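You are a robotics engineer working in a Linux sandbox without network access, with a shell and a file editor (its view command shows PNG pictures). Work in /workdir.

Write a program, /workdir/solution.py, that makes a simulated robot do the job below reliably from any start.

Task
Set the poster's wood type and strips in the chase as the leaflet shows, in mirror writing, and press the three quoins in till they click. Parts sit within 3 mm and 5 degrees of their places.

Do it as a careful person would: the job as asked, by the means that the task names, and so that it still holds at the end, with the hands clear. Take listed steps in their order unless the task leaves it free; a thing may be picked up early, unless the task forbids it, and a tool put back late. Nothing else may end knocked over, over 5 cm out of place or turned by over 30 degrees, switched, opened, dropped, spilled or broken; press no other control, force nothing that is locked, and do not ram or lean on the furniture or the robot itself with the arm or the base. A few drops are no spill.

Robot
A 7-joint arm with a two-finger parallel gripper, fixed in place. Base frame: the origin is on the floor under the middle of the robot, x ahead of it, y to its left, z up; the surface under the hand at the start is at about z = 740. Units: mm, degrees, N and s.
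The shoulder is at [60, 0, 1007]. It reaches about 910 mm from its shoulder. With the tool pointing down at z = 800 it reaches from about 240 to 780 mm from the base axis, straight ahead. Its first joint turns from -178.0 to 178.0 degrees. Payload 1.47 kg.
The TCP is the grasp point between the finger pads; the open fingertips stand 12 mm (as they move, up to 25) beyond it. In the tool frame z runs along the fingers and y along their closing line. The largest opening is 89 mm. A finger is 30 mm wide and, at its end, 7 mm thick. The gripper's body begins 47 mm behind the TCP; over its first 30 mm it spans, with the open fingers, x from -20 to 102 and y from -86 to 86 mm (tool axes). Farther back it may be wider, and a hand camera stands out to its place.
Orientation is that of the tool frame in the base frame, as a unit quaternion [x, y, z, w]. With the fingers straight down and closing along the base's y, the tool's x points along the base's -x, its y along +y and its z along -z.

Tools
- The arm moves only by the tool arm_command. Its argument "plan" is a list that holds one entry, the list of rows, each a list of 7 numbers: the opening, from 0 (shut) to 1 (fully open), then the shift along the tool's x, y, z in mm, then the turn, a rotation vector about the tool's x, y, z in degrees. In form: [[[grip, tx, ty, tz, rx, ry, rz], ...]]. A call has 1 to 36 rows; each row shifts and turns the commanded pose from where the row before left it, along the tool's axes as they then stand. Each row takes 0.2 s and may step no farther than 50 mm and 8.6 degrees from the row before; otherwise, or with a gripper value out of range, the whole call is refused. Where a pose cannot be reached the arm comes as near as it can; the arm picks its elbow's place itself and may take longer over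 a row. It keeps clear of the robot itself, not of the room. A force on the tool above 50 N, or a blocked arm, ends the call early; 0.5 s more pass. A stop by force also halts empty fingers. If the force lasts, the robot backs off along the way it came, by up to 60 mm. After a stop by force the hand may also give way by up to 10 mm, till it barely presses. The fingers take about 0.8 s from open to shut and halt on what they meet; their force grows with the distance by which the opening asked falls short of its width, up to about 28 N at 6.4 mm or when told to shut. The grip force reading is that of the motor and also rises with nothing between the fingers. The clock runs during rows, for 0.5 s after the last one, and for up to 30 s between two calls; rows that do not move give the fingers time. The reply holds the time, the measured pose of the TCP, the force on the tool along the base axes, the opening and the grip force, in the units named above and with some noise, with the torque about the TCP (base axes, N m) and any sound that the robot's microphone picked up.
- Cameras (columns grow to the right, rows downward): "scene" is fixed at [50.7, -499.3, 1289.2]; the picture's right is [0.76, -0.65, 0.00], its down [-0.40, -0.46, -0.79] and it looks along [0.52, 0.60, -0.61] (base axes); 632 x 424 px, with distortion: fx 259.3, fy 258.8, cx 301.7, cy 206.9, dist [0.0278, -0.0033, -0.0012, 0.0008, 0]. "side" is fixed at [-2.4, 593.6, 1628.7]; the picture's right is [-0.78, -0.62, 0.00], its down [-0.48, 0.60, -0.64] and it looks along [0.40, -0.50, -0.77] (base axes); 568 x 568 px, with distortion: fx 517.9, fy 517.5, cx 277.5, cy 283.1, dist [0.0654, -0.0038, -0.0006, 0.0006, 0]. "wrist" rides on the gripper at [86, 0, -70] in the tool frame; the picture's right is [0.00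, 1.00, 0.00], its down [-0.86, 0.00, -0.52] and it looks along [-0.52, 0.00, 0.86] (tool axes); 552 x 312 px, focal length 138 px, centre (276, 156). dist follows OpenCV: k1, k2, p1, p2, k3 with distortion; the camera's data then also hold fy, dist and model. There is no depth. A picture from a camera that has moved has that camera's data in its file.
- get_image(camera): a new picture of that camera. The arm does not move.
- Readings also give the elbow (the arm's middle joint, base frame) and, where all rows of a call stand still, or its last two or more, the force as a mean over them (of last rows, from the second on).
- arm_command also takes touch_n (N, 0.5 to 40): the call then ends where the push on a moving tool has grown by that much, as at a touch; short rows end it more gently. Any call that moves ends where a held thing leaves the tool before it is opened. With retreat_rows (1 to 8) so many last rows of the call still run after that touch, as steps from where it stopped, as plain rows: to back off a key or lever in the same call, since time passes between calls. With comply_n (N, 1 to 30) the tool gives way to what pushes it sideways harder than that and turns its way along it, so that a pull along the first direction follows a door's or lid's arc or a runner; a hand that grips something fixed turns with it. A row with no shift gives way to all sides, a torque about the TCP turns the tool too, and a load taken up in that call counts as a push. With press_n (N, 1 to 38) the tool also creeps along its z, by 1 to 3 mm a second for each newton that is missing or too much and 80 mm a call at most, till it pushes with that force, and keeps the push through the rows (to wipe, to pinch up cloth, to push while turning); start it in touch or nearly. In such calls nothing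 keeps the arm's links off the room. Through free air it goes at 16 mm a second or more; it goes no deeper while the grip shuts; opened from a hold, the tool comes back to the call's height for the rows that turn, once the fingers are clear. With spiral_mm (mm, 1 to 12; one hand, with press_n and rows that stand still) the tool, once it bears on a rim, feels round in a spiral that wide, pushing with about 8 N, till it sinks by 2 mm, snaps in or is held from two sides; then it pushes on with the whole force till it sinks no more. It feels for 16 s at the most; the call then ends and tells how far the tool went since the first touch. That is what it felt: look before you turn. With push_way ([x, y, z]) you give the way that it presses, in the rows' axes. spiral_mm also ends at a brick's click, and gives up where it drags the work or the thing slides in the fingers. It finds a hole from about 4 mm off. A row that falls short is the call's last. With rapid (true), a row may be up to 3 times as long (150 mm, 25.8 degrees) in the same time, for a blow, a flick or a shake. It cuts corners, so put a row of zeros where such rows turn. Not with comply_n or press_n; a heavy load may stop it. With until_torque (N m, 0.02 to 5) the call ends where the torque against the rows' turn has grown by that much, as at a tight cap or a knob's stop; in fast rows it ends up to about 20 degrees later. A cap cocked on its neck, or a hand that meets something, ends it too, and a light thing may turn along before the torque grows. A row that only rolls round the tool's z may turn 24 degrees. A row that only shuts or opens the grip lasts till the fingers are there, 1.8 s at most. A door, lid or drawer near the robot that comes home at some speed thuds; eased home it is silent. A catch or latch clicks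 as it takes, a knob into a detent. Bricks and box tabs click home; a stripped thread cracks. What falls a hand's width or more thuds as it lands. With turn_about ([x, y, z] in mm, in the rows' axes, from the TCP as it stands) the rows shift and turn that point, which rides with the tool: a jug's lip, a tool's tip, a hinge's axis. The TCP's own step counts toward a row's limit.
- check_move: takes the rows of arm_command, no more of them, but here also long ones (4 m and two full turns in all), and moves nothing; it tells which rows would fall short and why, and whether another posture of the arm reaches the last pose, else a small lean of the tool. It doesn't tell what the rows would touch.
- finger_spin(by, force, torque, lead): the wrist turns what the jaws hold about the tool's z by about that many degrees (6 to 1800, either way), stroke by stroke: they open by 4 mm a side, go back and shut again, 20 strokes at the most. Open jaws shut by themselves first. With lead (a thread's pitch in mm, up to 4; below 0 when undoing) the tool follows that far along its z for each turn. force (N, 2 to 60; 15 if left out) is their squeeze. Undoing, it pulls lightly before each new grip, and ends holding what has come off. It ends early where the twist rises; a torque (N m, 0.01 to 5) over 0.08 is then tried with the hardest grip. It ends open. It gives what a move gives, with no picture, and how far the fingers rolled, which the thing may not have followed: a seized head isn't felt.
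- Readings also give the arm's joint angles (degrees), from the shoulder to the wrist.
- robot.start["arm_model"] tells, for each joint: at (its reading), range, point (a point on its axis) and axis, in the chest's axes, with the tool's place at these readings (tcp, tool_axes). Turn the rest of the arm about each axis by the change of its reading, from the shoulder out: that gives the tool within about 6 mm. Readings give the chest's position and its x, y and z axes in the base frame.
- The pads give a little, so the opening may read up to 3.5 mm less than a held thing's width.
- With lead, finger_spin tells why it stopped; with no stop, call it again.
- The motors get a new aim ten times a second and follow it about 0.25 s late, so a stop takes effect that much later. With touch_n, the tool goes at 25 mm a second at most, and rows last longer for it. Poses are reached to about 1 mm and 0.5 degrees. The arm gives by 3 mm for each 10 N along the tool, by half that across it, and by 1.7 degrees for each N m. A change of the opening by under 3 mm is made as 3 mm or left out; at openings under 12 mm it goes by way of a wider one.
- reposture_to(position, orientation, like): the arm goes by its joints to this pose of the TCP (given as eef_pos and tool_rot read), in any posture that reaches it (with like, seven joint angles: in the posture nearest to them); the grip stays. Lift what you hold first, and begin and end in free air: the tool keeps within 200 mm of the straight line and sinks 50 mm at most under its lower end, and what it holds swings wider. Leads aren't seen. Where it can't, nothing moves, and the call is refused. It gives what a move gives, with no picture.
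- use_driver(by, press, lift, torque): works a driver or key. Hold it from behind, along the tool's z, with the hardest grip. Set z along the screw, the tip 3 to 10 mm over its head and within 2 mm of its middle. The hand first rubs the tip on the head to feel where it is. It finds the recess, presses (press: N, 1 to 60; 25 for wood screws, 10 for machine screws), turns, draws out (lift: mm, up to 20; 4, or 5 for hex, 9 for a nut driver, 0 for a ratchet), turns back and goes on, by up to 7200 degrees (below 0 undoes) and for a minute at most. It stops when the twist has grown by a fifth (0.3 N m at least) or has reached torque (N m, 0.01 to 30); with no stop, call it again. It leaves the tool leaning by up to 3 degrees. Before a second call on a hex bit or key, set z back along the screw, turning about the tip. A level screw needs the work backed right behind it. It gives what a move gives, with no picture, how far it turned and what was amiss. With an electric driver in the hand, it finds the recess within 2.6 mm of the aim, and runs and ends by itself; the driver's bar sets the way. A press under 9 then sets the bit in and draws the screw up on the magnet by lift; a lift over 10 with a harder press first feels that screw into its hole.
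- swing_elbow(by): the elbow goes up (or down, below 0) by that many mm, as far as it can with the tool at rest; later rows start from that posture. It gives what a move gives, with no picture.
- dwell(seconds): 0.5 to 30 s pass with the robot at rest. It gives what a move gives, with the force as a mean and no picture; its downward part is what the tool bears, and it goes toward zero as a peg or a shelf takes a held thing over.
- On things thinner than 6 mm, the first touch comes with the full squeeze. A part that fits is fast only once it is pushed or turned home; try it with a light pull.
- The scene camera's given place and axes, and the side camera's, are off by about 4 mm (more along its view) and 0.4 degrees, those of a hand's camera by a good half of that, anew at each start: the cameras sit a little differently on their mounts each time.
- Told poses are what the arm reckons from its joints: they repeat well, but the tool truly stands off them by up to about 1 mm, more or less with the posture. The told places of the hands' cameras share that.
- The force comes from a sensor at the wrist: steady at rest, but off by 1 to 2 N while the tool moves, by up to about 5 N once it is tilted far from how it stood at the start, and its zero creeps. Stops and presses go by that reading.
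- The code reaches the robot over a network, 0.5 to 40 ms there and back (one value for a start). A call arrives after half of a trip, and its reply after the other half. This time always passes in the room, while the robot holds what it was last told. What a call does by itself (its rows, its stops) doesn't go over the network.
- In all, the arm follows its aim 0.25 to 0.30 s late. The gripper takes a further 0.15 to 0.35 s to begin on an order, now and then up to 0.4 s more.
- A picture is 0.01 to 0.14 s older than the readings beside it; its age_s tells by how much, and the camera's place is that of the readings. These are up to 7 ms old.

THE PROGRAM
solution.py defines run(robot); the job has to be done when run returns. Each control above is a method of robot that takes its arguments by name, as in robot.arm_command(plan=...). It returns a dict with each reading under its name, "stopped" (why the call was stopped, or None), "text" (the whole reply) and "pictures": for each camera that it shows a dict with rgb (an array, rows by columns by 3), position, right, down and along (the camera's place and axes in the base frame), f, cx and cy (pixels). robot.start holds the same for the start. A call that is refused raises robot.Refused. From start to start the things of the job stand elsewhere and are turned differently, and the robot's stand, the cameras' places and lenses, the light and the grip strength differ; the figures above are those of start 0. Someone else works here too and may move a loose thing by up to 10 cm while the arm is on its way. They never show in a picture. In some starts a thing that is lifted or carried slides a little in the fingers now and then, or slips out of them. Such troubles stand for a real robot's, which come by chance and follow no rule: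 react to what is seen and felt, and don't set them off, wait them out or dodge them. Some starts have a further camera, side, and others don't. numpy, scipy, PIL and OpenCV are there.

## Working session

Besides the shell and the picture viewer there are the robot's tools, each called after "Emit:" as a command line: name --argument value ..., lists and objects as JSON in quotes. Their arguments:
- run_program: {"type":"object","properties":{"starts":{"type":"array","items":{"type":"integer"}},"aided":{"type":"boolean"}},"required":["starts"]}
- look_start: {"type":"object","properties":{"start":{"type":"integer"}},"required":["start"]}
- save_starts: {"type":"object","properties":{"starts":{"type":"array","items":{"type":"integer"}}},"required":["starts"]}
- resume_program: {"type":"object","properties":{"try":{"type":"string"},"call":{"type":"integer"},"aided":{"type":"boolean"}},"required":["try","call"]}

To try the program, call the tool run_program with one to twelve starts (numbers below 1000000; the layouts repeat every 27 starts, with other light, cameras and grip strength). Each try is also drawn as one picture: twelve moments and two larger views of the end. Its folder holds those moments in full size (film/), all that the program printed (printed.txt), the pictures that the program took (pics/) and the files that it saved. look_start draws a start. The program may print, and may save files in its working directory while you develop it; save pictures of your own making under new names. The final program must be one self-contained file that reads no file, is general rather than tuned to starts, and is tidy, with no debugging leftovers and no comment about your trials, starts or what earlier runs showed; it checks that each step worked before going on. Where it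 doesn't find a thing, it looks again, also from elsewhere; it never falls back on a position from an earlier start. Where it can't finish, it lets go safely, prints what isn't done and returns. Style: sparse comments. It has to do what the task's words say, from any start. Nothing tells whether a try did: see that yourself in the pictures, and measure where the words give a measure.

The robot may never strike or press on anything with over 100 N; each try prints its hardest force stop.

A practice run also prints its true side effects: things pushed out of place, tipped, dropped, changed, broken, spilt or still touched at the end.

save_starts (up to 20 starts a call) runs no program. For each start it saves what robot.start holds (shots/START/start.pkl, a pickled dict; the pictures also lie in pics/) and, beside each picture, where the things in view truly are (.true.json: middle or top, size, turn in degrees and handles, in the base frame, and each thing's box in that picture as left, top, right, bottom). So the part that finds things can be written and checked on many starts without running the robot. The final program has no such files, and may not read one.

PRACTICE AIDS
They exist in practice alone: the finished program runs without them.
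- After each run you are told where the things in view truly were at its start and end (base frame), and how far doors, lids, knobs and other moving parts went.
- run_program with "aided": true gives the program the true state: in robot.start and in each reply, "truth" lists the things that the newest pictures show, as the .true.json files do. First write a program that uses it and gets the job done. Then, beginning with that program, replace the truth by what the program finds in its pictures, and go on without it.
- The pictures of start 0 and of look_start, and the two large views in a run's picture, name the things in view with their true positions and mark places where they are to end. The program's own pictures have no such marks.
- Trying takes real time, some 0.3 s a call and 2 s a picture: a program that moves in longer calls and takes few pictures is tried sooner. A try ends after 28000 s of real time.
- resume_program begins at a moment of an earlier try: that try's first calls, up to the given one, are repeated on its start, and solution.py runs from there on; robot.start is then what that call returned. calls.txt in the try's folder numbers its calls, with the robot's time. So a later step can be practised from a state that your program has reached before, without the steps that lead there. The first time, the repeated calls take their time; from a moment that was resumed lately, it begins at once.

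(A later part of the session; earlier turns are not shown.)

```bash
cd /workdir && cat src/a_arm.py src/b_view.py src/c_parts.py
```

```text
from itertools import chain, islice
from types import SimpleNamespace

import cv2
import numpy as np
from scipy.ndimage import gaussian_filter, map_coordinates
from scipy.optimize import least_squares
from scipy.spatial import Delaunay
from scipy.spatial.transform import Rotation

SHOULDER = np.array([60.0, 0.0, 1007.0])
CAMERA = np.array([85.7, 0.0, -70.3])
WRIST = 269.0
OPEN = 88.8


def unit(angle):
    return np.array([np.cos(np.radians(angle)), np.sin(np.radians(angle))])


def wrap(angle, period=360):
    return (angle + period / 2) % period - period / 2


def bearing(vector):
    return np.degrees(np.arctan2(vector[1], vector[0]))


def azimuth(point):
    return bearing(np.asarray(point[:2]) - SHOULDER[:2])


def attitude(pose):
    """Tool rotation of a pose (x, y, z, heading of the camera side, pitch, roll)."""
    return Rotation.from_euler("ZYX", [pose[3], -pose[4], 180 + pose[5]], degrees=True)


def make_pose(point, heading, pitch=0.0, roll=0.0):
    middle = azimuth(point)
    return np.array([*point, middle + wrap(heading - middle), pitch, roll], float)


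def raised(pose, z):
    return np.array([pose[0], pose[1], z, *pose[3:]])


def tool_points(pose, points):
    return pose[:3] + attitude(pose).apply(points)


def finger_length(opening):
    """How far the fingertips stand beyond the TCP."""
    return np.interp(opening, [0, 8, 18, 27, 36, 44, 53, 71, 89],
                     [24.6, 25.3, 25.6, 25.4, 24.8, 24.0, 22.5, 18.9, 12.5])


class Arm:
    def __init__(self, robot):
        self.robot = robot
        self.reading = robot.start
        self.opening = self.width
        self.pose = self.measured()
        self.clicks = 0

    @property
    def width(self):
        return self.reading["gripper_width"]

    @property
    def force(self):
        return np.array(self.reading["wrist_force"])

    def measured(self):
        point = self.reading["eef_pos"]
        heading, pitch, roll = Rotation.from_quat(self.reading["tool_rot"]).as_euler("ZYX", degrees=True)
        near = azimuth(point) - self.reading["joint angles"][6]
        return np.array([*point, near + wrap(heading - near), -pitch, wrap(roll - 180)])

    def rows(self, poses):
        rows, last = [], self.pose
        for pose in poses:
            back = attitude(last).inv()
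            turn = (back * attitude(pose)).as_rotvec(degrees=True)
            rows.append([min(self.opening / OPEN, 1.0), *back.apply(pose[:3] - last[:3]), *turn])
            last = pose
        return np.array(rows).tolist()

    def move(self, *goals, step=45.0, **options):
        """Go through the goals in straight lines; False if something stopped the arm."""
        poses, last = [], self.pose
        for goal in goals:
            change = goal - last
            count = max(np.linalg.norm(change[:3]) / step, np.linalg.norm(change[3:]) / 7.5, 1)
            poses += [last + change * t for t in np.linspace(0, 1, int(np.ceil(count)) + 1)[1:]]
            last = goal
        for part in np.array_split(poses, -(-len(poses) // 36)):
            self.reading = self.robot.arm_command(plan=[self.rows(part)], **options)
            self.clicks += any(word in str(self.reading.get("heard")) for word in ("snap", "click"))
            log_reading(self)
            if not self.keep_track(np.vstack([self.pose, part])):
                return False
        return True

    def keep_track(self, path):
        """Rows count from the commanded pose, which stays where a call ended early."""
        actual, load = self.measured(), np.linalg.norm(self.force)
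        lag = actual - path[-1]
        if not self.reading["stopped"] and np.linalg.norm(lag) < 8 + load / 2:
            self.pose = path[-1] + (0.15 * lag if load < 2 and np.ptp(path, axis=0).max() > 60 else 0)
            return True
        fine = np.vstack([np.linspace(a, b, 40) for a, b in zip(path, path[1:])])
        nearest = fine[np.linalg.norm(fine - actual, axis=1).argmin()]
        self.pose = nearest if np.linalg.norm(nearest - actual) < 3 else actual
        log("SHORT", lag, self.reading["text"][:600]) if not self.reading["stopped"] else None
        return False

    def raise_elbow(self):
        """Large turns of the hand let the elbow wander to the side; bring it back up."""
        wrist = self.pose[:3] - WRIST * attitude(self.pose).apply([0, 0, 1])
        aside = (self.reading["elbow"][:2] - SHOULDER[:2]) @ unit(azimuth(wrist) + 90)
        if abs(aside) > 90:
            self.reading = self.robot.swing_elbow(by=250)
            log("  elbow", round(aside), round((self.reading["elbow"][:2] - SHOULDER[:2]) @ unit(azimuth(wrist) + 90)))

    def set_opening(self, opening, rows=2):
        self.opening = opening
        self.move(*[self.pose] * rows)


MOUNT_WEIGHTS = np.array([1.0, 1.0, 0.4, 12, 12, 12])


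def unobstructed(aside, below, opening):
    """Whether a pixel, counted from the picture's middle, shows the room and not the hand."""
    fingers = (below > 7) & (aside > 0.55 * opening - 6) & (aside < 0.72 * opening + 16 + 0.75 * below)
    return ~fingers & (below < 88) & (below > -154) & (aside < 273)


def would_see(pose, points):
    x, y, z = (attitude(pose).inv().apply(points - pose[:3]) - CAMERA).T
    scale = 145 / (0.86 * z - 0.52 * x)
    return unobstructed(np.abs(y) * scale, (-0.86 * x - 0.52 * z) * scale, OPEN).all()


class View:
    """A wrist picture. The mount is the camera's offset from its told place (mm, degrees)."""

    def __init__(self, picture, position, opening, mount):
        self.rgb = picture["rgb"].astype(np.float32)
        self.told = position
        self.told_axes = Rotation.from_matrix(np.transpose([picture[k] for k in ("right", "down", "along")]))
        self.focal = picture["f"]
        self.middle = np.array([picture["cx"], picture["cy"]]) - 0.5
        self.set_mount(mount)
        rows, columns = np.indices(self.rgb.shape[:2])
        self.clear = unobstructed(np.abs(columns - self.middle[0]), rows - self.middle[1], opening)
        self.channels = {}

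    def set_mount(self, mount):
        self.position = self.told + self.told_axes.apply(mount[:3])
        self.axes = (self.told_axes * Rotation.from_rotvec(mount[3:], degrees=True)).as_matrix()

    def project(self, points):
        local = (points - self.position) @ self.axes
        return self.focal * local[..., :2] / np.maximum(local[..., 2:], 1.0) + self.middle

    def sees(self, points):
        pixels = self.project(points)
        return map_coordinates(self.clear, [pixels[..., 1], pixels[..., 0]], order=0)

    def channel(self, weights):
        if weights not in self.channels:
            self.channels[weights] = gaussian_filter(self.rgb @ np.float32(weights), 0.5)
        return self.channels[weights]

    def ortho(self, points):
        """The picture's colours at a grid of points, and where they are valid."""
        pixels = self.project(points).astype(np.float32)
        return cv2.remap(self.rgb, pixels, None, cv2.INTER_LINEAR), self.sees(points)

    def warp(self, weights, place, count, cell):
        """One channel on a level square grid of 2 * count + 1 cells around a place."""
        steps = np.array([[*unit(place[3]), 0], [*unit(place[3] + 90), 0]]) * cell
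        plane = np.vstack([steps, place[:3] - self.position - count * steps.sum(0)]) @ self.axes
        lens = np.array([[self.focal, 0, self.middle[0]], [0, self.focal, self.middle[1]], [0, 0, 1]])
        return cv2.warpPerspective(self.channel(weights), lens @ plane.T, (2 * count + 1,) * 2,
                                   flags=cv2.INTER_LINEAR | cv2.WARP_INVERSE_MAP, borderMode=cv2.BORDER_REPLICATE)


def to_world(place, points):
    """Points of a thing at place (x, y, z, yaw) in the base frame."""
    return Rotation.from_euler("z", place[3], degrees=True).apply(np.reshape(points, (-1, 3))).reshape(
        np.shape(points)) + place[:3]


def compose(frame, place):
    return np.array([*to_world(frame, place[:3]), frame[3] + place[3]])


def to_local(place, points):
    return to_world([0, 0, 0, -place[3]], np.asarray(points) - place[:3])


def grid(place, half_x, half_y, cell):
    xs, ys = (np.arange(-round(half / cell), round(half / cell) + 1) * cell for half in (half_x, half_y))
    return to_world(place, np.dstack([*np.meshgrid(xs, ys), np.zeros((len(ys), len(xs)))]))


def rectangle(length, width, x=0.0, y=0.0):
    return np.array([[-1, -1], [1, -1], [1, 1], [-1, 1]]) * [length / 2, width / 2] + [x, y]


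class Outline:
    """Sample points along a counter-clockwise polygon whose inside is brighter in the given channel.

    Where the camera looks at its side wall, the edge seen lies `wall` lower (None: not used).
    """

    def __init__(self, polygon, z, weights, wall=0.0, spacing=2.0, margin=1.0):
        points, normals = [], []
        for a, b in zip(polygon, np.roll(polygon, -1, 0)):
            length = np.linalg.norm(b - a)
            along, inner = (b - a) / length, max(length - 2 * margin, 0)
            count = max(int(inner / spacing) + 1, 8 if inner > 1 and len(polygon) == 4 else 1)
            for t in (np.arange(count) + 0.5) / count - 0.5:
                points.append([*((a + b) / 2 + along * t * inner), z])
                normals.append([along[1], -along[0], 0])
        self.points, self.normals = np.array(points), np.array(normals)
        self.weights, self.wall = weights, wall

    def facing(self, *directions):
        """Keep only the edges that look in the given directions."""
        keep = (self.normals[:, :2] @ np.transpose(directions)).max(1) > 0.9
        self.points, self.normals = self.points[keep], self.normals[keep]
        return self

    def search(self, view, place, reach):
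        """Model points, the pixels where their edges show, the edges' normals, and how many were in sight."""
        points, normals = self.points.copy(), self.normals
        eye = to_local(place, view.position) - points
        facing = (eye * normals).sum(1) / eye[:, 2]
        points[facing > 0, 2] -= self.wall or 0
        world = to_world(place, points)
        keep = view.sees(world) & ((self.wall is not None) | (facing < 0.04))
        points, normals, world = points[keep], normals[keep], world[keep]
        pixels = view.project(world)
        along = view.project(to_world(place, points + 0.1 * np.cross([0, 0, 1], normals))) - pixels
        across = along[:, ::-1] * [-1, 1] / np.linalg.norm(along, axis=1)[:, None]
        offsets = np.arange(-reach - 0.5, reach + 0.51, 0.5)
        line = pixels[:, None] + offsets[:, None] * across[:, None]
        image = view.channel(self.weights)
        inside, outside = (map_coordinates(image, np.moveaxis(line + s * across[:, None], 2, 0)[::-1],
                                           order=1, mode="nearest") for s in (-0.6, 0.6))
        drop = inside - outside
        best = 1 + drop[:, 1:-1].argmax(1)
        before, peak, after = (drop[np.arange(len(best)), best + k] for k in (-1, 0, 1))
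        shift = offsets[best] + 0.25 * (before - after) / np.minimum(before - 2 * peak + after, -1e-6)
        good = (peak > 4) & (peak >= before) & (peak >= after)
        return points[good], (pixels + shift[:, None] * across)[good], across[good], len(points)


def fit(views, outlines, place, reaches, free=(0, 1, 3), mount=None):
    """Fit a thing's place, and the mount if given, to edges. Returns both and the share of edges that agree."""
    place, free = np.array(place, float), list(free)
    x = np.r_[place[free], [] if mount is None else mount]

    def apply(x):
        place[free] = x[:len(free)]
        for view in views if mount is not None else ():
            view.set_mount(x[len(free):])

    def misses(x):
        apply(x)
        gaps = [((view.project(to_world(place, points)) - pixels) * across).sum(1)
                for view, points, pixels, across in found]
        return np.concatenate(gaps)

    def cost(x):
        gaps = misses(x)
        prior = [] if mount is None else x[len(free):] * MOUNT_WEIGHTS
        return np.r_[gaps / (1 + (gaps / 0.4) ** 2) ** 0.25, 0.1 * (x - begin), prior]

    for reach in reaches:
        apply(x)
        found, expected, begin = [], 0, x
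        for view in views:
            *edges, counts = zip(*(outline.search(view, place, reach) for outline in outlines))
            found.append((view, *map(np.concatenate, edges)))
            expected += sum(counts)
        x = least_squares(cost, x, max_nfev=12).x
    agreeing = np.sum(np.abs(misses(x)) < 0.7)
    return place, x[len(free):], agreeing / max(expected, 12)


CELL = 1.5
STROKE = 6.2
INK, RED, GREEN, DARK = (0, -1, 0.6), (0.5, -1, 0.5), (-0.5, 1, -0.5), (-0.33, -0.33, -0.33)
YELLOW, PALE, BROWN, QUOIN, WARM = (0.2, 0.8, -1), (0, 1, 0), (1.3, -2, 0.1), (-1, 0.7, 0.3), (1, 0, -1)


def oval(x, y, long, short, angle=0, begin=0, end=360):
    rim = unit(np.linspace(begin, end, 25)).T * [long, short]
    return rim @ np.array([unit(angle), unit(angle + 90)]) + [x, y]


def bar(x0, y0, x1, y1):
    ends, side = np.array([[x0, y0], [x1, y1]]), unit(bearing([x1 - x0, y1 - y0]) + 90) * STROKE / 2
    return np.vstack([ends + side, ends[::-1] - side])


def bow(x, y, radius, begin, end):
    radii = np.broadcast_to(radius, 2)
    return np.vstack([oval(x, y, *(radii + STROKE / 2), 0, begin, end), oval(x, y, *(radii - STROKE / 2), 0, end, begin)])


def doubled(*pieces):
    return [*pieces, *(-piece for piece in pieces)]


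# The faces as they lie in the chase: mirrored, with +y towards the head.
FACES = {
    "O": doubled(bow(0, 5.5, 11.4, 0, 180), bar(11.4, -5.6, 11.4, 5.6)),
    "P": [bar(9.4, -20, 9.4, 20), bar(-0.4, 16.9, 9, 16.9), bar(-0.4, -1.3, 9, -1.3), bow(-0.3, 7.8, 9.1, 90, 270)],
    "E": [bar(7.9, -20, 7.9, 20), bar(-11, 16.9, 8, 16.9), bar(-8, 0, 8, 0), bar(-11, -16.9, 8, -16.9)],
    "N": doubled(bar(10.9, -20, 10.9, 20), np.array([[6.9, 20], [14, 20], [3.55, 0], [-3.55, 0]])),
    "S": doubled(bow(0, 8.5, (9.4, 8.4), -77, 150), bar(-0.1, 0, 2.4, 0.4)),
    "T": [bar(-12, 16.9, 12, 16.9), bar(0, -20, 0, 17)],
    "U": [bar(-10.4, -6.6, -10.4, 20), bar(10.4, -6.6, 10.4, 20), bow(0, -6.5, 10.4, 180, 360)],
    "D": [bar(10.4, -20, 10.4, 20), bar(0, 16.9, 10, 16.9), bar(0, -16.9, 10, -16.9), bar(-10.4, -6.5, -10.4, 6.5),
          bow(0.1, 6.4, 10.5, 90, 180), bow(0.1, -6.4, 10.5, 180, 270)],
    "I": [bar(0, -20, 0, 20)],
    "hare": [oval(-2.8, -9.1, 13, 9.4), oval(-17.1, -11, 3, 3), oval(11, 1, 6, 4.8, -20), oval(6.4, -5, 3.4, 13),
             oval(2.2, 11.2, 8, 2.3, 115), oval(8.2, 11.6, 7.3, 2.1, 88), oval(6.2, -17.3, 8, 1.8)],
}


def paint(polygons, half_x, half_y, cell):
    """Share of each cell of a grid that the polygons cover."""
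    nx, ny = round(half_x / cell), round(half_y / cell)
    canvas = np.zeros((4 * (2 * ny + 1), 4 * (2 * nx + 1)), np.uint8)
    for polygon in polygons:
        corners = (polygon / cell + [nx, ny]) * 4 + 1.5
        cv2.fillPoly(canvas, [np.int32(np.round(corners * 16))], 255, shift=4)
    return cv2.resize(canvas, (2 * nx + 1, 2 * ny + 1), interpolation=cv2.INTER_AREA) / np.float32(255)


def contours(polygons):
    found, _ = cv2.findContours(np.uint8(paint(polygons, 25, 25, 0.1) > 0.5), cv2.RETR_LIST, cv2.CHAIN_APPROX_NONE)
    return [cv2.approxPolyDP(c, 1.5, True)[::-1, 0] * 0.1 - 25 for c in found if len(c) > 60]


class Kind:
    """A sort of part. Its frame lies in the middle of its foot; it is gripped across y."""

    def __init__(self, name, size, top, weights, tint, leeway, face=None, period=180):
        self.name, self.size, self.top, self.weights, self.period = name, np.array(size, float), top, weights, period
        self.tint, self.leeway = tint, leeway
        self.is_type = name in FACES
        self.face = FACES[name] if self.is_type else [rectangle(*(face or size[:2]))]
        if self.is_type:
            self.outlines = [Outline(c, top, weights, 1.5, 1.5, 0.7) for c in contours(self.face)]
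        else:
            self.outlines = [Outline(self.face[0], top, weights, 1.0 if face else None, 2.0, 1.5)]
        half = self.size[:2] / 2 + (-0.5 if self.is_type else 5)
        self.template = gaussian_filter(paint(self.face, *half, CELL), 0.6)
        spots = grid([0, 0, top, 0], *half, CELL)
        self.inside, self.outside = (spots[where][::max(where.sum() // 30, 1)] for where in
                                     (self.template > 0.93 * self.template.max(), self.template < 0.1))
        self.turn_step = min(9, 360 / size[0])

    def doubt(self, view, places):
        """For each place: how far the colours there (green and blue over red) are from the part's."""
        colours = []
        for spots in (self.inside, self.outside):
            flat = (spots[:, 0] + 1j * spots[:, 1]) * np.exp(1j * np.radians(places[:, 3:]))
            rgb, seen = view.ortho(np.dstack([flat.real, flat.imag, flat.real * 0 + self.top]) + places[:, None, :3])
            colours.append(np.median(rgb, 1) + 1)
        inner, outer = colours
        doubt = 1.0 * ((seen.mean(1) < 0.9) | ((inner - outer) @ self.weights < (18 if self.is_type else 6)))
        if self.is_type and self.name != "hare":
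            doubt += np.maximum((inner[:, 0] - inner[:, 2]) / np.maximum(outer[:, 0] - outer[:, 2], 1) - 0.45, 0)
            inner = outer
        return doubt + 2 * np.maximum(np.abs(inner[:, 1:] / inner[:, :1] - self.tint) - self.leeway, 0).sum(1)


def letter(name, width, period=360):
    return Kind(name, (width, 42, 21), 23, INK, (0.76, 0.4), (0.08, 0.12), period=period)


KINDS = {kind.name: kind for kind in [
    letter("N", 31, 180), letter("E", 25), letter("P", 28), letter("O", 32, 180), letter("I", 14, 180),
    letter("D", 30), letter("U", 30), letter("T", 27), letter("S", 28, 180),
    Kind("hare", (46, 42, 21), 23, INK, (0.28, 0.22), (0.12, 0.14), period=360),
    Kind("long strip", (162, 17, 16), 16, YELLOW, (0.7, 0.17), (0.06, 0.06)),
    Kind("dark strip", (137, 17, 16), 16, BROWN, (0.55, 0.27), (0.05, 0.09)),
    Kind("reglet", (162, 8, 16), 16, PALE, (0.89, 0.48), (0.08, 0.12)),
    Kind("rule", (162, 10, 21), 23, RED, (0.33, 0.17), (0.14, 0.12), face=(162, 4.5)),
    Kind("short quoin", (44, 19.5, 21), 21, QUOIN, (1.85, 1.3), (0.55, 0.3)),
    Kind("long quoin", (58, 19.5, 21), 21, QUOIN, (1.85, 1.3), (0.55, 0.3)),
]}


class Part:
    def __init__(self, kind, place, score=0.0):
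        self.kind, self.place, self.score = kind, np.array(place, float), score
        self.bumps = 0

    def gap_to(self, points):
        """Level distance from the part's body to points; negative inside."""
        beyond = np.abs(to_local(self.place, points)[..., :2]) - self.kind.size[:2] / 2
        return np.linalg.norm(np.maximum(beyond, 0), axis=-1) + np.minimum(beyond.max(-1), 0)

    def body(self, cell=3.0):
        return grid(self.place, *np.maximum(self.kind.size[:2] / 2 - 2, 0), cell).reshape(-1, 3)

    def corners(self, z=0.0, margin=0.0):
        return to_world(self.place, np.c_[rectangle(*(self.kind.size[:2] + 2 * margin)), np.full(4, z)])

    def overlaps(self, other):
        if np.linalg.norm(self.place[:2] - other.place[:2]) > 170 or abs(self.place[2] - other.place[2]) > 13:
            return False
        return max(np.mean(self.gap_to(other.body()) < 0), np.mean(other.gap_to(self.body()) < 0)) > 0.35


def distinct(parts):
    """The best of each group of sightings that claim the same spot."""
    kept = []
    for part in sorted(parts, key=lambda p: (0.25 if p.kind.name == "I" else 0) - p.score):
        if not any(part.overlaps(other) for other in kept):
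            kept.append(part)
    return kept


def scan(view, kind, centre, radius, floor):
    """Sightings of a kind of part within a radius of a point."""
    count = int((radius + kind.size[0] / 2 + 25) / CELL)
    hits = []
    for yaw in np.arange(0, kind.period, kind.turn_step):
        image = view.warp(kind.weights, np.array([*centre, floor + kind.top, yaw]), count, CELL)
        score = cv2.matchTemplate(image, kind.template, cv2.TM_CCOEFF_NORMED)
        rows, columns = np.nonzero((score > 0.5) & (score == cv2.dilate(score, np.ones((9, 9)))))
        local = (np.c_[columns, rows] - np.array(score.shape[::-1]) // 2) * CELL
        points = to_world([*centre, floor, yaw], np.c_[local, rows * 0])
        hits.append(np.c_[points, rows * 0 + yaw, score[rows, columns]][np.linalg.norm(local, axis=1) < radius])
    hits = np.vstack(hits)
    hits = hits[np.argsort(-hits[:, 4])[:4000]]
    if len(hits):
        hits[:, 4] -= kind.doubt(view, hits[:, :4])
    hits = hits[hits[:, 4] > (0.7 if kind.is_type else 0.55)]
    return distinct([Part(kind, hit[:4], hit[4]) for hit in hits[np.argsort(-hits[:, 4])[:40]]])
```

```bash
cd /workdir && cat src/d_chase.py src/e_plan.py src/f_bench.py
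```

```text
# The chase's own frame: x to the right, y towards the head, z from the top of its walls.
CHASE_SIZE, CHASE_HEIGHT, CHASE_DEPTH = (245.0, 185.0), 21.0, 16.0
LEFT, HEAD = -108.8, 78.9
MARKS = [rectangle(4.2, 58.5, 115.9, 10.2), rectangle(44.2, 4.2, -55.9, -86.2), rectangle(44.2, 4.2, 36.4, -86.2)]
CHASE_EDGES = [Outline(mark, 0, GREEN) for mark in MARKS] + [Outline(rectangle(*CHASE_SIZE), 0, DARK, None, 5, 8)]


def walls(chase):
    return [Part(SimpleNamespace(size=np.array([length, 14.0]), top=CHASE_HEIGHT),
                 compose(chase, [side * x, side * y, -CHASE_HEIGHT, yaw]))
            for length, x, y, yaw in ((245, 0, 85.7, 0), (185, 115.6, 0, 90)) for side in (-1, 1)]


def turned(polygons, angle):
    return [polygon @ np.array([unit(angle), unit(angle + 90)]) for polygon in polygons]


def spot_chase(view, table):
    """Best match of a dark frame with its green marks: score and place."""
    cell = 3.0
    points = grid([*view.position[:2], table + CHASE_HEIGHT, 0], 480, 480, cell)
    colours, valid = view.ortho(points)
    light = np.log(colours + 12)
    dark, green = light @ np.float32(DARK), np.clip(light @ np.float32(GREEN), 0, 0.3)
    green -= cv2.blur(green, (7, 7))
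    best = (0.0, None)
    for yaw in range(0, 360, 4):
        inner, outer, around = (paint(turned([rectangle(245 + more, 185 + more)], yaw), 168, 168, cell)
                                for more in (-27, 0, 24))
        frame, marks = outer - inner, paint(turned(MARKS, yaw), 168, 168, cell)
        contrast = cv2.filter2D(dark, -1, frame / frame.sum() - (around - outer) / (around - outer).sum())
        score = np.maximum(contrast, 0) * cv2.filter2D(green * valid, -1, marks / marks.sum())
        at = np.unravel_index(score.argmax(), score.shape)
        if score[at] > best[0]:
            best = (score[at], np.array([*points[at], yaw]))
    return best


LEAFLET_WIDTH, LEAFLET_HEIGHT, LEAFLET_LEAN = 416.0, 262.0, 0.58


def spot_leaflet(view, chase):
    """The middle of the leaflet's lower edge, with x pointing behind it: score and place."""
    cell, best = 3.0, (0.0, None)
    edge = np.r_[[-1.0] * 16, [1.0] * round(LEAFLET_WIDTH / cell), [-1.0] * 16][:, None] * cell / LEAFLET_WIDTH
    for yaw in azimuth(chase) + np.arange(-45, 45, 1.0):
        points = grid([*(chase[:2] + 220 * unit(yaw)), chase[2] - CHASE_HEIGHT, yaw], 135, 420, cell)
        colours, valid = view.ortho(points)
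        white = np.log(colours.min(2) + 12)
        rise = np.clip(white[:, 2:] - white[:, :-2], 0, 0.8) * valid[:, 2:] * valid[:, :-2]
        score = cv2.filter2D(rise, -1, edge, borderType=cv2.BORDER_CONSTANT)
        at = np.unravel_index(score.argmax(), score.shape)
        if score[at] > best[0]:
            best = (score[at], np.array([*points[:, 1:-1][at], yaw]))
    return best


class Slot:
    """Where a part belongs, packed towards the head and the left. Its neighbours stand `beside` above the walls."""

    def __init__(self, name, x, y, yaw=0.0, beside=7.0):
        self.kind, self.beside = KINDS[name], beside
        self.place = np.array([x, y, -CHASE_DEPTH, yaw])
        self.is_quoin = "quoin" in name
        self.along, self.across = (90, 180) if yaw else (180, 90)
        self.is_strip = not (self.kind.is_type or self.is_quoin)
        self.clicked = False
        self.outlines = self.kind.outlines
        if self.is_strip:
            body = Outline(rectangle(*self.kind.size[:2]), self.kind.size[2], WARM, None, 3.0, 1.5)
            self.outlines = [body.facing(unit(-yaw), unit(-90 - yaw))]

    def offset(self, chase, place):
        turn = wrap(place[3] - chase[3] - self.place[3], self.kind.period)
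        return np.r_[to_local(chase, place[:3])[:2] - self.place[:2], turn]


def forme():
    """The slots in the order of the leaflet."""
    left, middle = LEFT + 17, LEFT + 17 + 81
    slots = [Slot("dark strip", LEFT + 8.5, HEAD - 68.5, 90, beside=0), Slot("long strip", middle, HEAD - 8.5, beside=0)]
    y = HEAD - 17
    for line in (["hare", *"NEPO"], ["reglet"], "OIDUTS", ["rule"], ["long strip"]):
        x, depth = left, KINDS[line[0]].size[1]
        for name in line:
            length = KINDS[name].size[0]
            slots.append(Slot(name, x + length / 2, y - depth / 2))
            x += length
        y -= depth
    slots.append(Slot("dark strip", left + 162 + 8.5, HEAD - 68.5, 90))
    return slots + [Slot("short quoin", -55.9, -68.9, beside=0), Slot("short quoin", 36.4, -68.9, beside=0),
                    Slot("long quoin", 98.6, 10.2, 90, beside=0)]


FRAME = np.array([[x, y, 1] for x in np.linspace(-1, 1, 5) for y in np.linspace(-1, 1, 7) if 1 in (abs(x), abs(y))])
WRIST_POINTS = np.array([[*(52 * unit(angle)), z] for z in range(-320, -100, 24) for angle in range(0, 360, 30)])
# A finger's section: distance from its pad, and from its tip.
FINGER = [(0, 0), (7, 0), (0, 9), (7, 9), (14.5, 9), (0, 22), (7, 22), (14.5, 22)]
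LEANS = sorted(((pitch, roll) for pitch in range(-15, 51, 5) for roll in range(-12, 13, 4)),
               key=lambda lean: abs(lean[0]) + 3 * abs(lean[1]))
# Where to grip, as a share of the part's length, and how much wider than the part to open.
STANCES = [(0, 10), (0, 5), (0.2, 10), (-0.2, 10), (0.2, 5), (-0.2, 5)]
TRAVEL = 80.0


def hand_points(opening):
    """Points on the fingers, their knuckles, the camera and the wrist, in the tool frame."""
    half, knuckle = opening / 2, 76 + opening / 9
    sections = [(0, 15, half + 8, finger_length(opening)), (0, 18, half + 18, 0), (0, 20, half + 32, -24),
                (0, 20, knuckle, -47), (0, 20, knuckle, -75), (0, 38, 58, -97),
                (62, 42, 52, -47), (65, 45, 52, -70), (65, 45, 52, -95)]
    return np.vstack([WRIST_POINTS] + [FRAME * size + [x, 0, 0] for x, *size in sections])


def in_reach(pose):
    if abs(pose[3] - azimuth(pose)) > 167:
        return False
    fingers = attitude(pose).apply([0, 0, 1])
    wrist = pose[:3] - WRIST * fingers - SHOULDER
    along = wrist @ fingers
    across = np.linalg.norm(wrist - along * fingers)
    return np.hypot(across - 76, along) < 641 and across > 200


def leaflet_gap(leaflet, points):
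    x, y, z = np.moveaxis(to_local(leaflet, points), -1, 0)
    front = (z * LEAFLET_LEAN - x) / np.hypot(1, LEAFLET_LEAN)
    return np.max([front, np.abs(y) - LEAFLET_WIDTH / 2, z - LEAFLET_HEIGHT, x - 200], 0).min()


def camera_pose(point, heading, pitch):
    """The pose that brings the wrist camera to a point."""
    return make_pose(point - attitude([0, 0, 0, heading, pitch, 0]).apply(CAMERA), heading, pitch)


class Grip:
    """How the fingers stand on a part: turn from its x, shift along the pads, lean, and spare opening."""

    def __init__(self, kind, turn, shift=0.0, lean=(0, 0), spare=10.0):
        self.kind, self.turn, self.shift, self.lean, self.spare = kind, turn, shift, lean, spare
        self.width = kind.size[0 if turn % 180 else 1]
        self.depth = 4.8 if lean == (0, 0) and turn % 180 == 0 else 6.5
        self.opening = self.width + spare
        self.fingers = np.array([[x, side * (self.opening / 2 + y), finger_length(self.opening) - z]
                                 for x in np.linspace(-15, 15, 7) for y, z in FINGER for side in (-1, 1)])

    def pose(self, place):
        heading = place[3] + self.turn
        pose = make_pose([*(place[:2] + self.shift * unit(heading)), place[2] + self.kind.size[2] - self.depth],
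                         heading, *self.lean)
        pose[:3] -= attitude(pose).apply([0, 0, finger_length(self.width)])
        pose[2] += max(place[2] + 1.5 - self.lowest(pose), 0)
        return pose

    def lowest(self, pose):
        return tool_points(pose, self.fingers)[:, 2].min()

    def has_room(self, place, others):
        points = tool_points(self.pose(place), self.fingers)
        return not any(np.any((other.gap_to(points) < 1.5) & (points[:, 2] < other.place[2] + other.kind.top + 1.5))
                       for other in others)

    def holds(self, opening):
        return -4 < opening - self.width < (2.5 if self.lean[1] == 0 else 7)


class Trouble(Exception):
    """The job cannot go on."""


class Lost(Exception):
    """A part is not where it was expected, or has left the fingers."""

    def __init__(self, part):
        self.part = part


class Bench:
    """Moves over the table and keeps track of what lies on it."""

    def __init__(self, robot):
        self.robot, self.arm = robot, Arm(robot)
        self.mount, self.camera_offsets = np.zeros(6), []
        self.table = 740.0
        self.chase = self.leaflet = self.area = None
        self.slots, self.done = forme(), 0
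        self.loose, self.views = [], []
        self.held = None

    def move(self, *goals, **options):
        arrived = self.arm.move(*goals, **options)
        if self.held and not self.held.grip.holds(self.arm.width):
            log("  SLIP", self.arm.width, self.arm.pose)
            self.held.part.place[:3] = *self.arm.pose[:2], self.table + 4
            raise Lost(self.held.part)
        return arrived

    def is_free(self, pose, opening=OPEN):
        if not in_reach(pose):
            return False
        points = np.vstack([hand_points(opening), *([self.held.corners] if self.held else [])])
        return self.leaflet is None or leaflet_gap(self.leaflet, tool_points(pose, points)) > 8

    def handiest(self, poses):
        return min(poses, key=lambda pose: (not self.is_free(pose), abs(pose[3] - self.arm.pose[3])))

    def route(self, goal):
        """Stops on a way to the goal that leads above the parts and round the leaflet."""
        start, end = (raised(pose, max(pose[2], self.table + TRAVEL)) for pose in (self.arm.pose, goal))
        opening = self.arm.width if self.held else self.arm.opening
        away = np.r_[-unit(0 if self.leaflet is None else self.leaflet[3]), 0, 0, 0, 0]
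        routes = [[start, start + first * away, end + last * away, end] for first, last in sorted(
            ((a, b) for a in range(0, 301, 50) for b in range(0, 301, 50)), key=sum)]

        def blocked(route):
            return sum(not self.is_free(a + (b - a) * t, opening) for a, b in zip(route, route[1:])
                       for t in np.linspace(0, 1, int(np.linalg.norm(b - a) / 20) + 2))

        route = next((route for route in routes if not blocked(route)), None) or min(routes, key=blocked)
        stops = [self.arm.pose, *route, goal]
        return [b for a, b in zip(stops, stops[1:]) if (a != b).any()] + [goal]

    def travel(self, goal):
        for _ in range(3):
            if self.move(*self.route(goal)):
                return
            log("  HALTED", self.arm.reading["stopped"], self.arm.pose, goal)
            self.move(raised(self.arm.pose, self.arm.pose[2] + 30), step=10)
            self.arm.raise_elbow()
        raise Trouble("the arm was stopped on its way")

    def look_from(self, pose):
        if not self.held:
            self.arm.opening = OPEN
        self.travel(pose)
        self.arm.raise_elbow()
        if not self.held and self.arm.width < OPEN - 3:
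            self.arm.set_opening(OPEN)
        picture = self.robot.get_image(camera="wrist")["pictures"]["wrist"]
        # The camera's told place and the tool's differ by a steady offset; go by the tool's.
        self.camera_offsets.append(picture["position"] - tool_points(self.arm.measured(), CAMERA))
        return View(picture, picture["position"] - np.mean(self.camera_offsets, 0), self.arm.width, self.mount)

    def overlook(self, point, pitch, height=255):
        """A view from above a point, or from nearer by where the hand cannot get there."""
        angle = azimuth(point)
        poses = (camera_pose([*(point[:2] - back * unit(angle)), self.table + height], angle, pitch)
                 for back in range(0, 201, 40))
        pose = next(filter(self.is_free, poses), None)
        return None if pose is None else self.look_from(pose)

    def over_chase(self, x, y, z, heading):
        return make_pose(to_world(self.chase, [x, y, z]), self.chase[3] + heading)

    def in_chase(self, place):
        return self.chase is not None and np.all(np.abs(to_local(self.chase, place[:3])[:2]) < (-LEFT, HEAD))

    def confirm_chase(self, guess):
        """Look for the chase from above a guess. Returns the view if it is there."""
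        view = self.overlook(guess[:2] - 50 * unit(azimuth(guess)), 22, 270)
        place = None if view is None else spot_chase(view, self.table)[1]
        if place is not None:
            place, _, share = fit([view], CHASE_EDGES, place, (7, 5, 3, 2), free=(0, 1, 2, 3))
            if share > 0.4:
                self.chase = np.array([*place[:2], self.table + CHASE_HEIGHT, place[3]])
                return view
        return None

    def find_chase(self):
        high = []
        for angles, radius in (((5, 45), 360), ((25, -30, 80), 420)):
            for angle in angles:
                point = [*(SHOULDER[:2] + radius * unit(angle)), self.table + 390]
                high.append(self.look_from(camera_pose(point, angle, 26)))
            for score, place in sorted((spot_chase(view, self.table) for view in high), key=lambda s: -s[0])[:2]:
                if place is not None:
                    self.find_leaflet(high, place)
                    view = self.confirm_chase(place)
                    if view:
                        return high, view
        raise Trouble("the chase was not found")

    def find_leaflet(self, views, chase):
        self.leaflet = max((spot_leaflet(view, chase) for view in views), key=lambda s: s[0])[1]
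        if self.leaflet is None:
            raise Trouble("the leaflet was not found")

    def feel_floor(self):
        arm, heights = self.arm, []
        arm.opening = 0
        for x in (-25, 25):
            above = make_pose(to_world(self.chase, [x, 10, finger_length(0) - CHASE_DEPTH + 6]), azimuth(self.chase))
            if heights:
                arm.move(raised(arm.pose, above[2]), above)
            else:
                self.travel(above)
            if arm.move(raised(above, above[2] - 12), step=0.5, touch_n=2.5):
                raise Trouble("the chase's floor was not felt")
            heights.append(arm.pose[2] - finger_length(0))
        arm.move(raised(arm.pose, arm.pose[2] + 30))
        self.chase[2] = np.mean(heights) + CHASE_DEPTH
        self.table = self.chase[2] - CHASE_HEIGHT

    def calibrate(self):
        """Find the chase and the leaflet, and how the camera really sits on the hand."""
        for _ in range(2):
            high, overview = self.find_chase()
            self.feel_floor()
            views = [overview]
            for turn, side, height in ((0, 55, 85), (-130, 0, 110), (0, -55, 120), (130, 0, 90)):
                point = self.chase[:2] + side * unit(self.leaflet[3] + 90)
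                pose = make_pose([*point, self.chase[2] + height], azimuth(point) + turn)
                if self.is_free(pose):
                    views.append(self.look_from(pose))
            chase, mount, _ = fit(views[:1], CHASE_EDGES, self.chase, (4, 3), mount=self.mount)
            chase, mount, share = fit(views, CHASE_EDGES, chase, (7, 5, 4, 3, 2, 2), mount=mount)
            log("chase", chase, mount, share, "offset", np.mean(self.camera_offsets, 0))
            if share > 0.5:
                self.chase, self.mount = chase, mount
                for view in high:
                    view.set_mount(mount)
                self.find_leaflet(high, chase)
                return
        raise Trouble("the chase's edges were not clear enough to go by")

    def look_at_chase(self, choose_pose):
        """A close view, in which the chase is measured anew."""
        for least in (0.45, 0.3, 0.25):
            view = self.look_from(choose_pose())
            place, _, share = fit([view], CHASE_EDGES, self.chase, (4, 3, 2))
            if share > least:
                self.chase = place
                return view
            log("  RECHASE", share)
            self.confirm_chase(self.chase)
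        raise Trouble("the chase is no longer in sight")

    def set_parts(self):
        return [Part(slot.kind, compose(self.chase, slot.place), 2.0) for slot in self.slots[:self.done]]

    def obstacles(self, part):
        return [other for other in self.loose + self.set_parts() + walls(self.chase) if other is not part]

    def wanted(self):
        return [slot.kind for slot in self.slots[self.done:]]

    def note_parts(self, view, centre, radius, kinds, floor):
        """Add what a view shows to the loose parts, and keep the best sightings of each kind."""
        found = [part for kind in dict.fromkeys(kinds) for part in scan(view, kind, centre, radius, floor)
                 if leaflet_gap(self.leaflet, part.place[:3] + [0, 0, kind.top]) > 0]
        known, self.loose = self.loose, []
        for part in distinct(self.set_parts() + known + found):
            if part.score < 2 and self.count(part.kind) < self.wanted().count(part.kind):
                self.loose.append(part)

    def survey(self, thorough=False):
        """Look over the table for the parts that are still wanted."""
        spots = [(700, 24, 24), (540, 34, 20), (430, 42, 0), (420, 0, 0), (430, -42, 0), (540, -34, 20), (700, -28, 24)]
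        if thorough:
            spots = [(660, -44, 24), (640, -20, 24), (480, -58, 10), (480, -26, 10), (380, -24, 0), (460, 0, 10),
                     (380, 24, 0), (480, 26, 10), (480, 58, 10), (640, 16, 24), (660, 40, 24)]
        if azimuth(self.arm.pose) * spots[0][1] < azimuth(self.chase) * spots[0][1]:
            spots.reverse()
        self.views = []
        for radius, turn, pitch in spots:
            way = unit(azimuth(self.chase) + turn)
            view = self.overlook(SHOULDER[:2] + radius * way, pitch)
            if view:
                self.views.append(view)
                self.note_parts(view, view.position[:2] + (4 * pitch - 45) * way, 240, self.wanted(), self.table + 4)
        log_survey(self)

    def count(self, kind):
        return sum(part.kind is kind for part in self.loose)

    def search(self, part):
        """Look afresh round the place where a part was last, and then on top of the forme."""
        self.loose = [other for other in self.loose if other is not part]
        centre, known, views = part.place[:2], self.count(part.kind), []
        for inward in (50, -40, 140):
            view = self.count(part.kind) == known and self.overlook(centre - inward * unit(azimuth(centre)), 22, 235)
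            if view:
                views.append(view)
                self.note_parts(view, centre, 170, self.wanted(), self.table + 4)
        if self.count(part.kind) == known:
            for view in views:
                self.note_parts(view, self.chase[:2], 130, [part.kind], self.chase[2] + 5)
        for other in self.loose:
            if other.kind is part.kind and other.overlaps(part):
                other.bumps = part.bumps
        log("  SEARCH", len(views), [(o.place, round(o.score, 2)) for o in self.loose if o.kind is part.kind])

    def floor_under(self, views, kind, place):
        """The chase's floor, a wooden tray's or the grey table, going by the colour round the part."""
        if self.in_chase(place):
            return self.chase[2] - CHASE_DEPTH
        ring = to_world(place, Outline(rectangle(*(kind.size[:2] + 16)), 0, None).points[None])
        colours = np.vstack([rgb[seen] for rgb, seen in (view.ortho(ring) for view in views)])
        on_grey = np.sum(colours[:, 2] > 0.65 * colours[:, 0]) > 0.3 * len(colours)
        return self.table + (0 if on_grey else 4)

    def measure(self, views, part):
        """The part's place by its edges in two views, and the share of them that agree."""
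        place, _, share = fit(views, part.kind.outlines, part.place, (4, 3, 2), free=(0, 1, 2, 3))
        floor = self.floor_under(views, part.kind, place)
        log("  z", part.kind.name, round(place[2] - floor, 1), round(floor - self.table), round(share, 2))
        if place[2] - floor < 4.5:
            place, _, share = fit(views, part.kind.outlines, [*place[:2], floor, place[3]], (3, 2))
        return place, share

    def inspect(self, part, pose):
        """Measure a part and its nearest neighbours from two views above a pose."""
        back = 22 if part.kind.size[0] > 100 else 62
        poses = [pose + [*(-aside * unit(pose[3])), up, 0, 0, 0] for aside, up in (
            (0, 58), (back, 36), (back / 2, 36), (50, 70), (-25, 90), (80, 90), (0, 95), (40, 130), (80, 150))]
        poses = sorted(filter(self.is_free, poses), key=lambda p: not would_see(p, part.corners(part.kind.top, 7)))
        views = [self.look_from(pose) for pose in poses[:2]]
        near = [seen for view in views for seen in scan(view, part.kind, part.place[:2], 16, part.place[2])]
        if not near:
            raise Lost(part)
        seen = max(near, key=lambda p: p.score)
        place, share = self.measure(views, seen)
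        place[3] = part.place[3] + wrap(place[3] - part.place[3], part.kind.period)
        log("  seen", place, round(seen.score, 2), round(share, 2), place - part.place)
        part.place = place
        if share < 0.4 or seen.score < 0.68 or any(part.overlaps(other) for other in self.set_parts()):
            raise Lost(part)
        for other in self.loose:
            if other is not part and other.gap_to(part.body()).min() < 26:
                place, share = self.measure(views, other)
                if share > 0.6 and np.linalg.norm(place[:3] - other.place[:3]) < 8:
                    other.place = place
```

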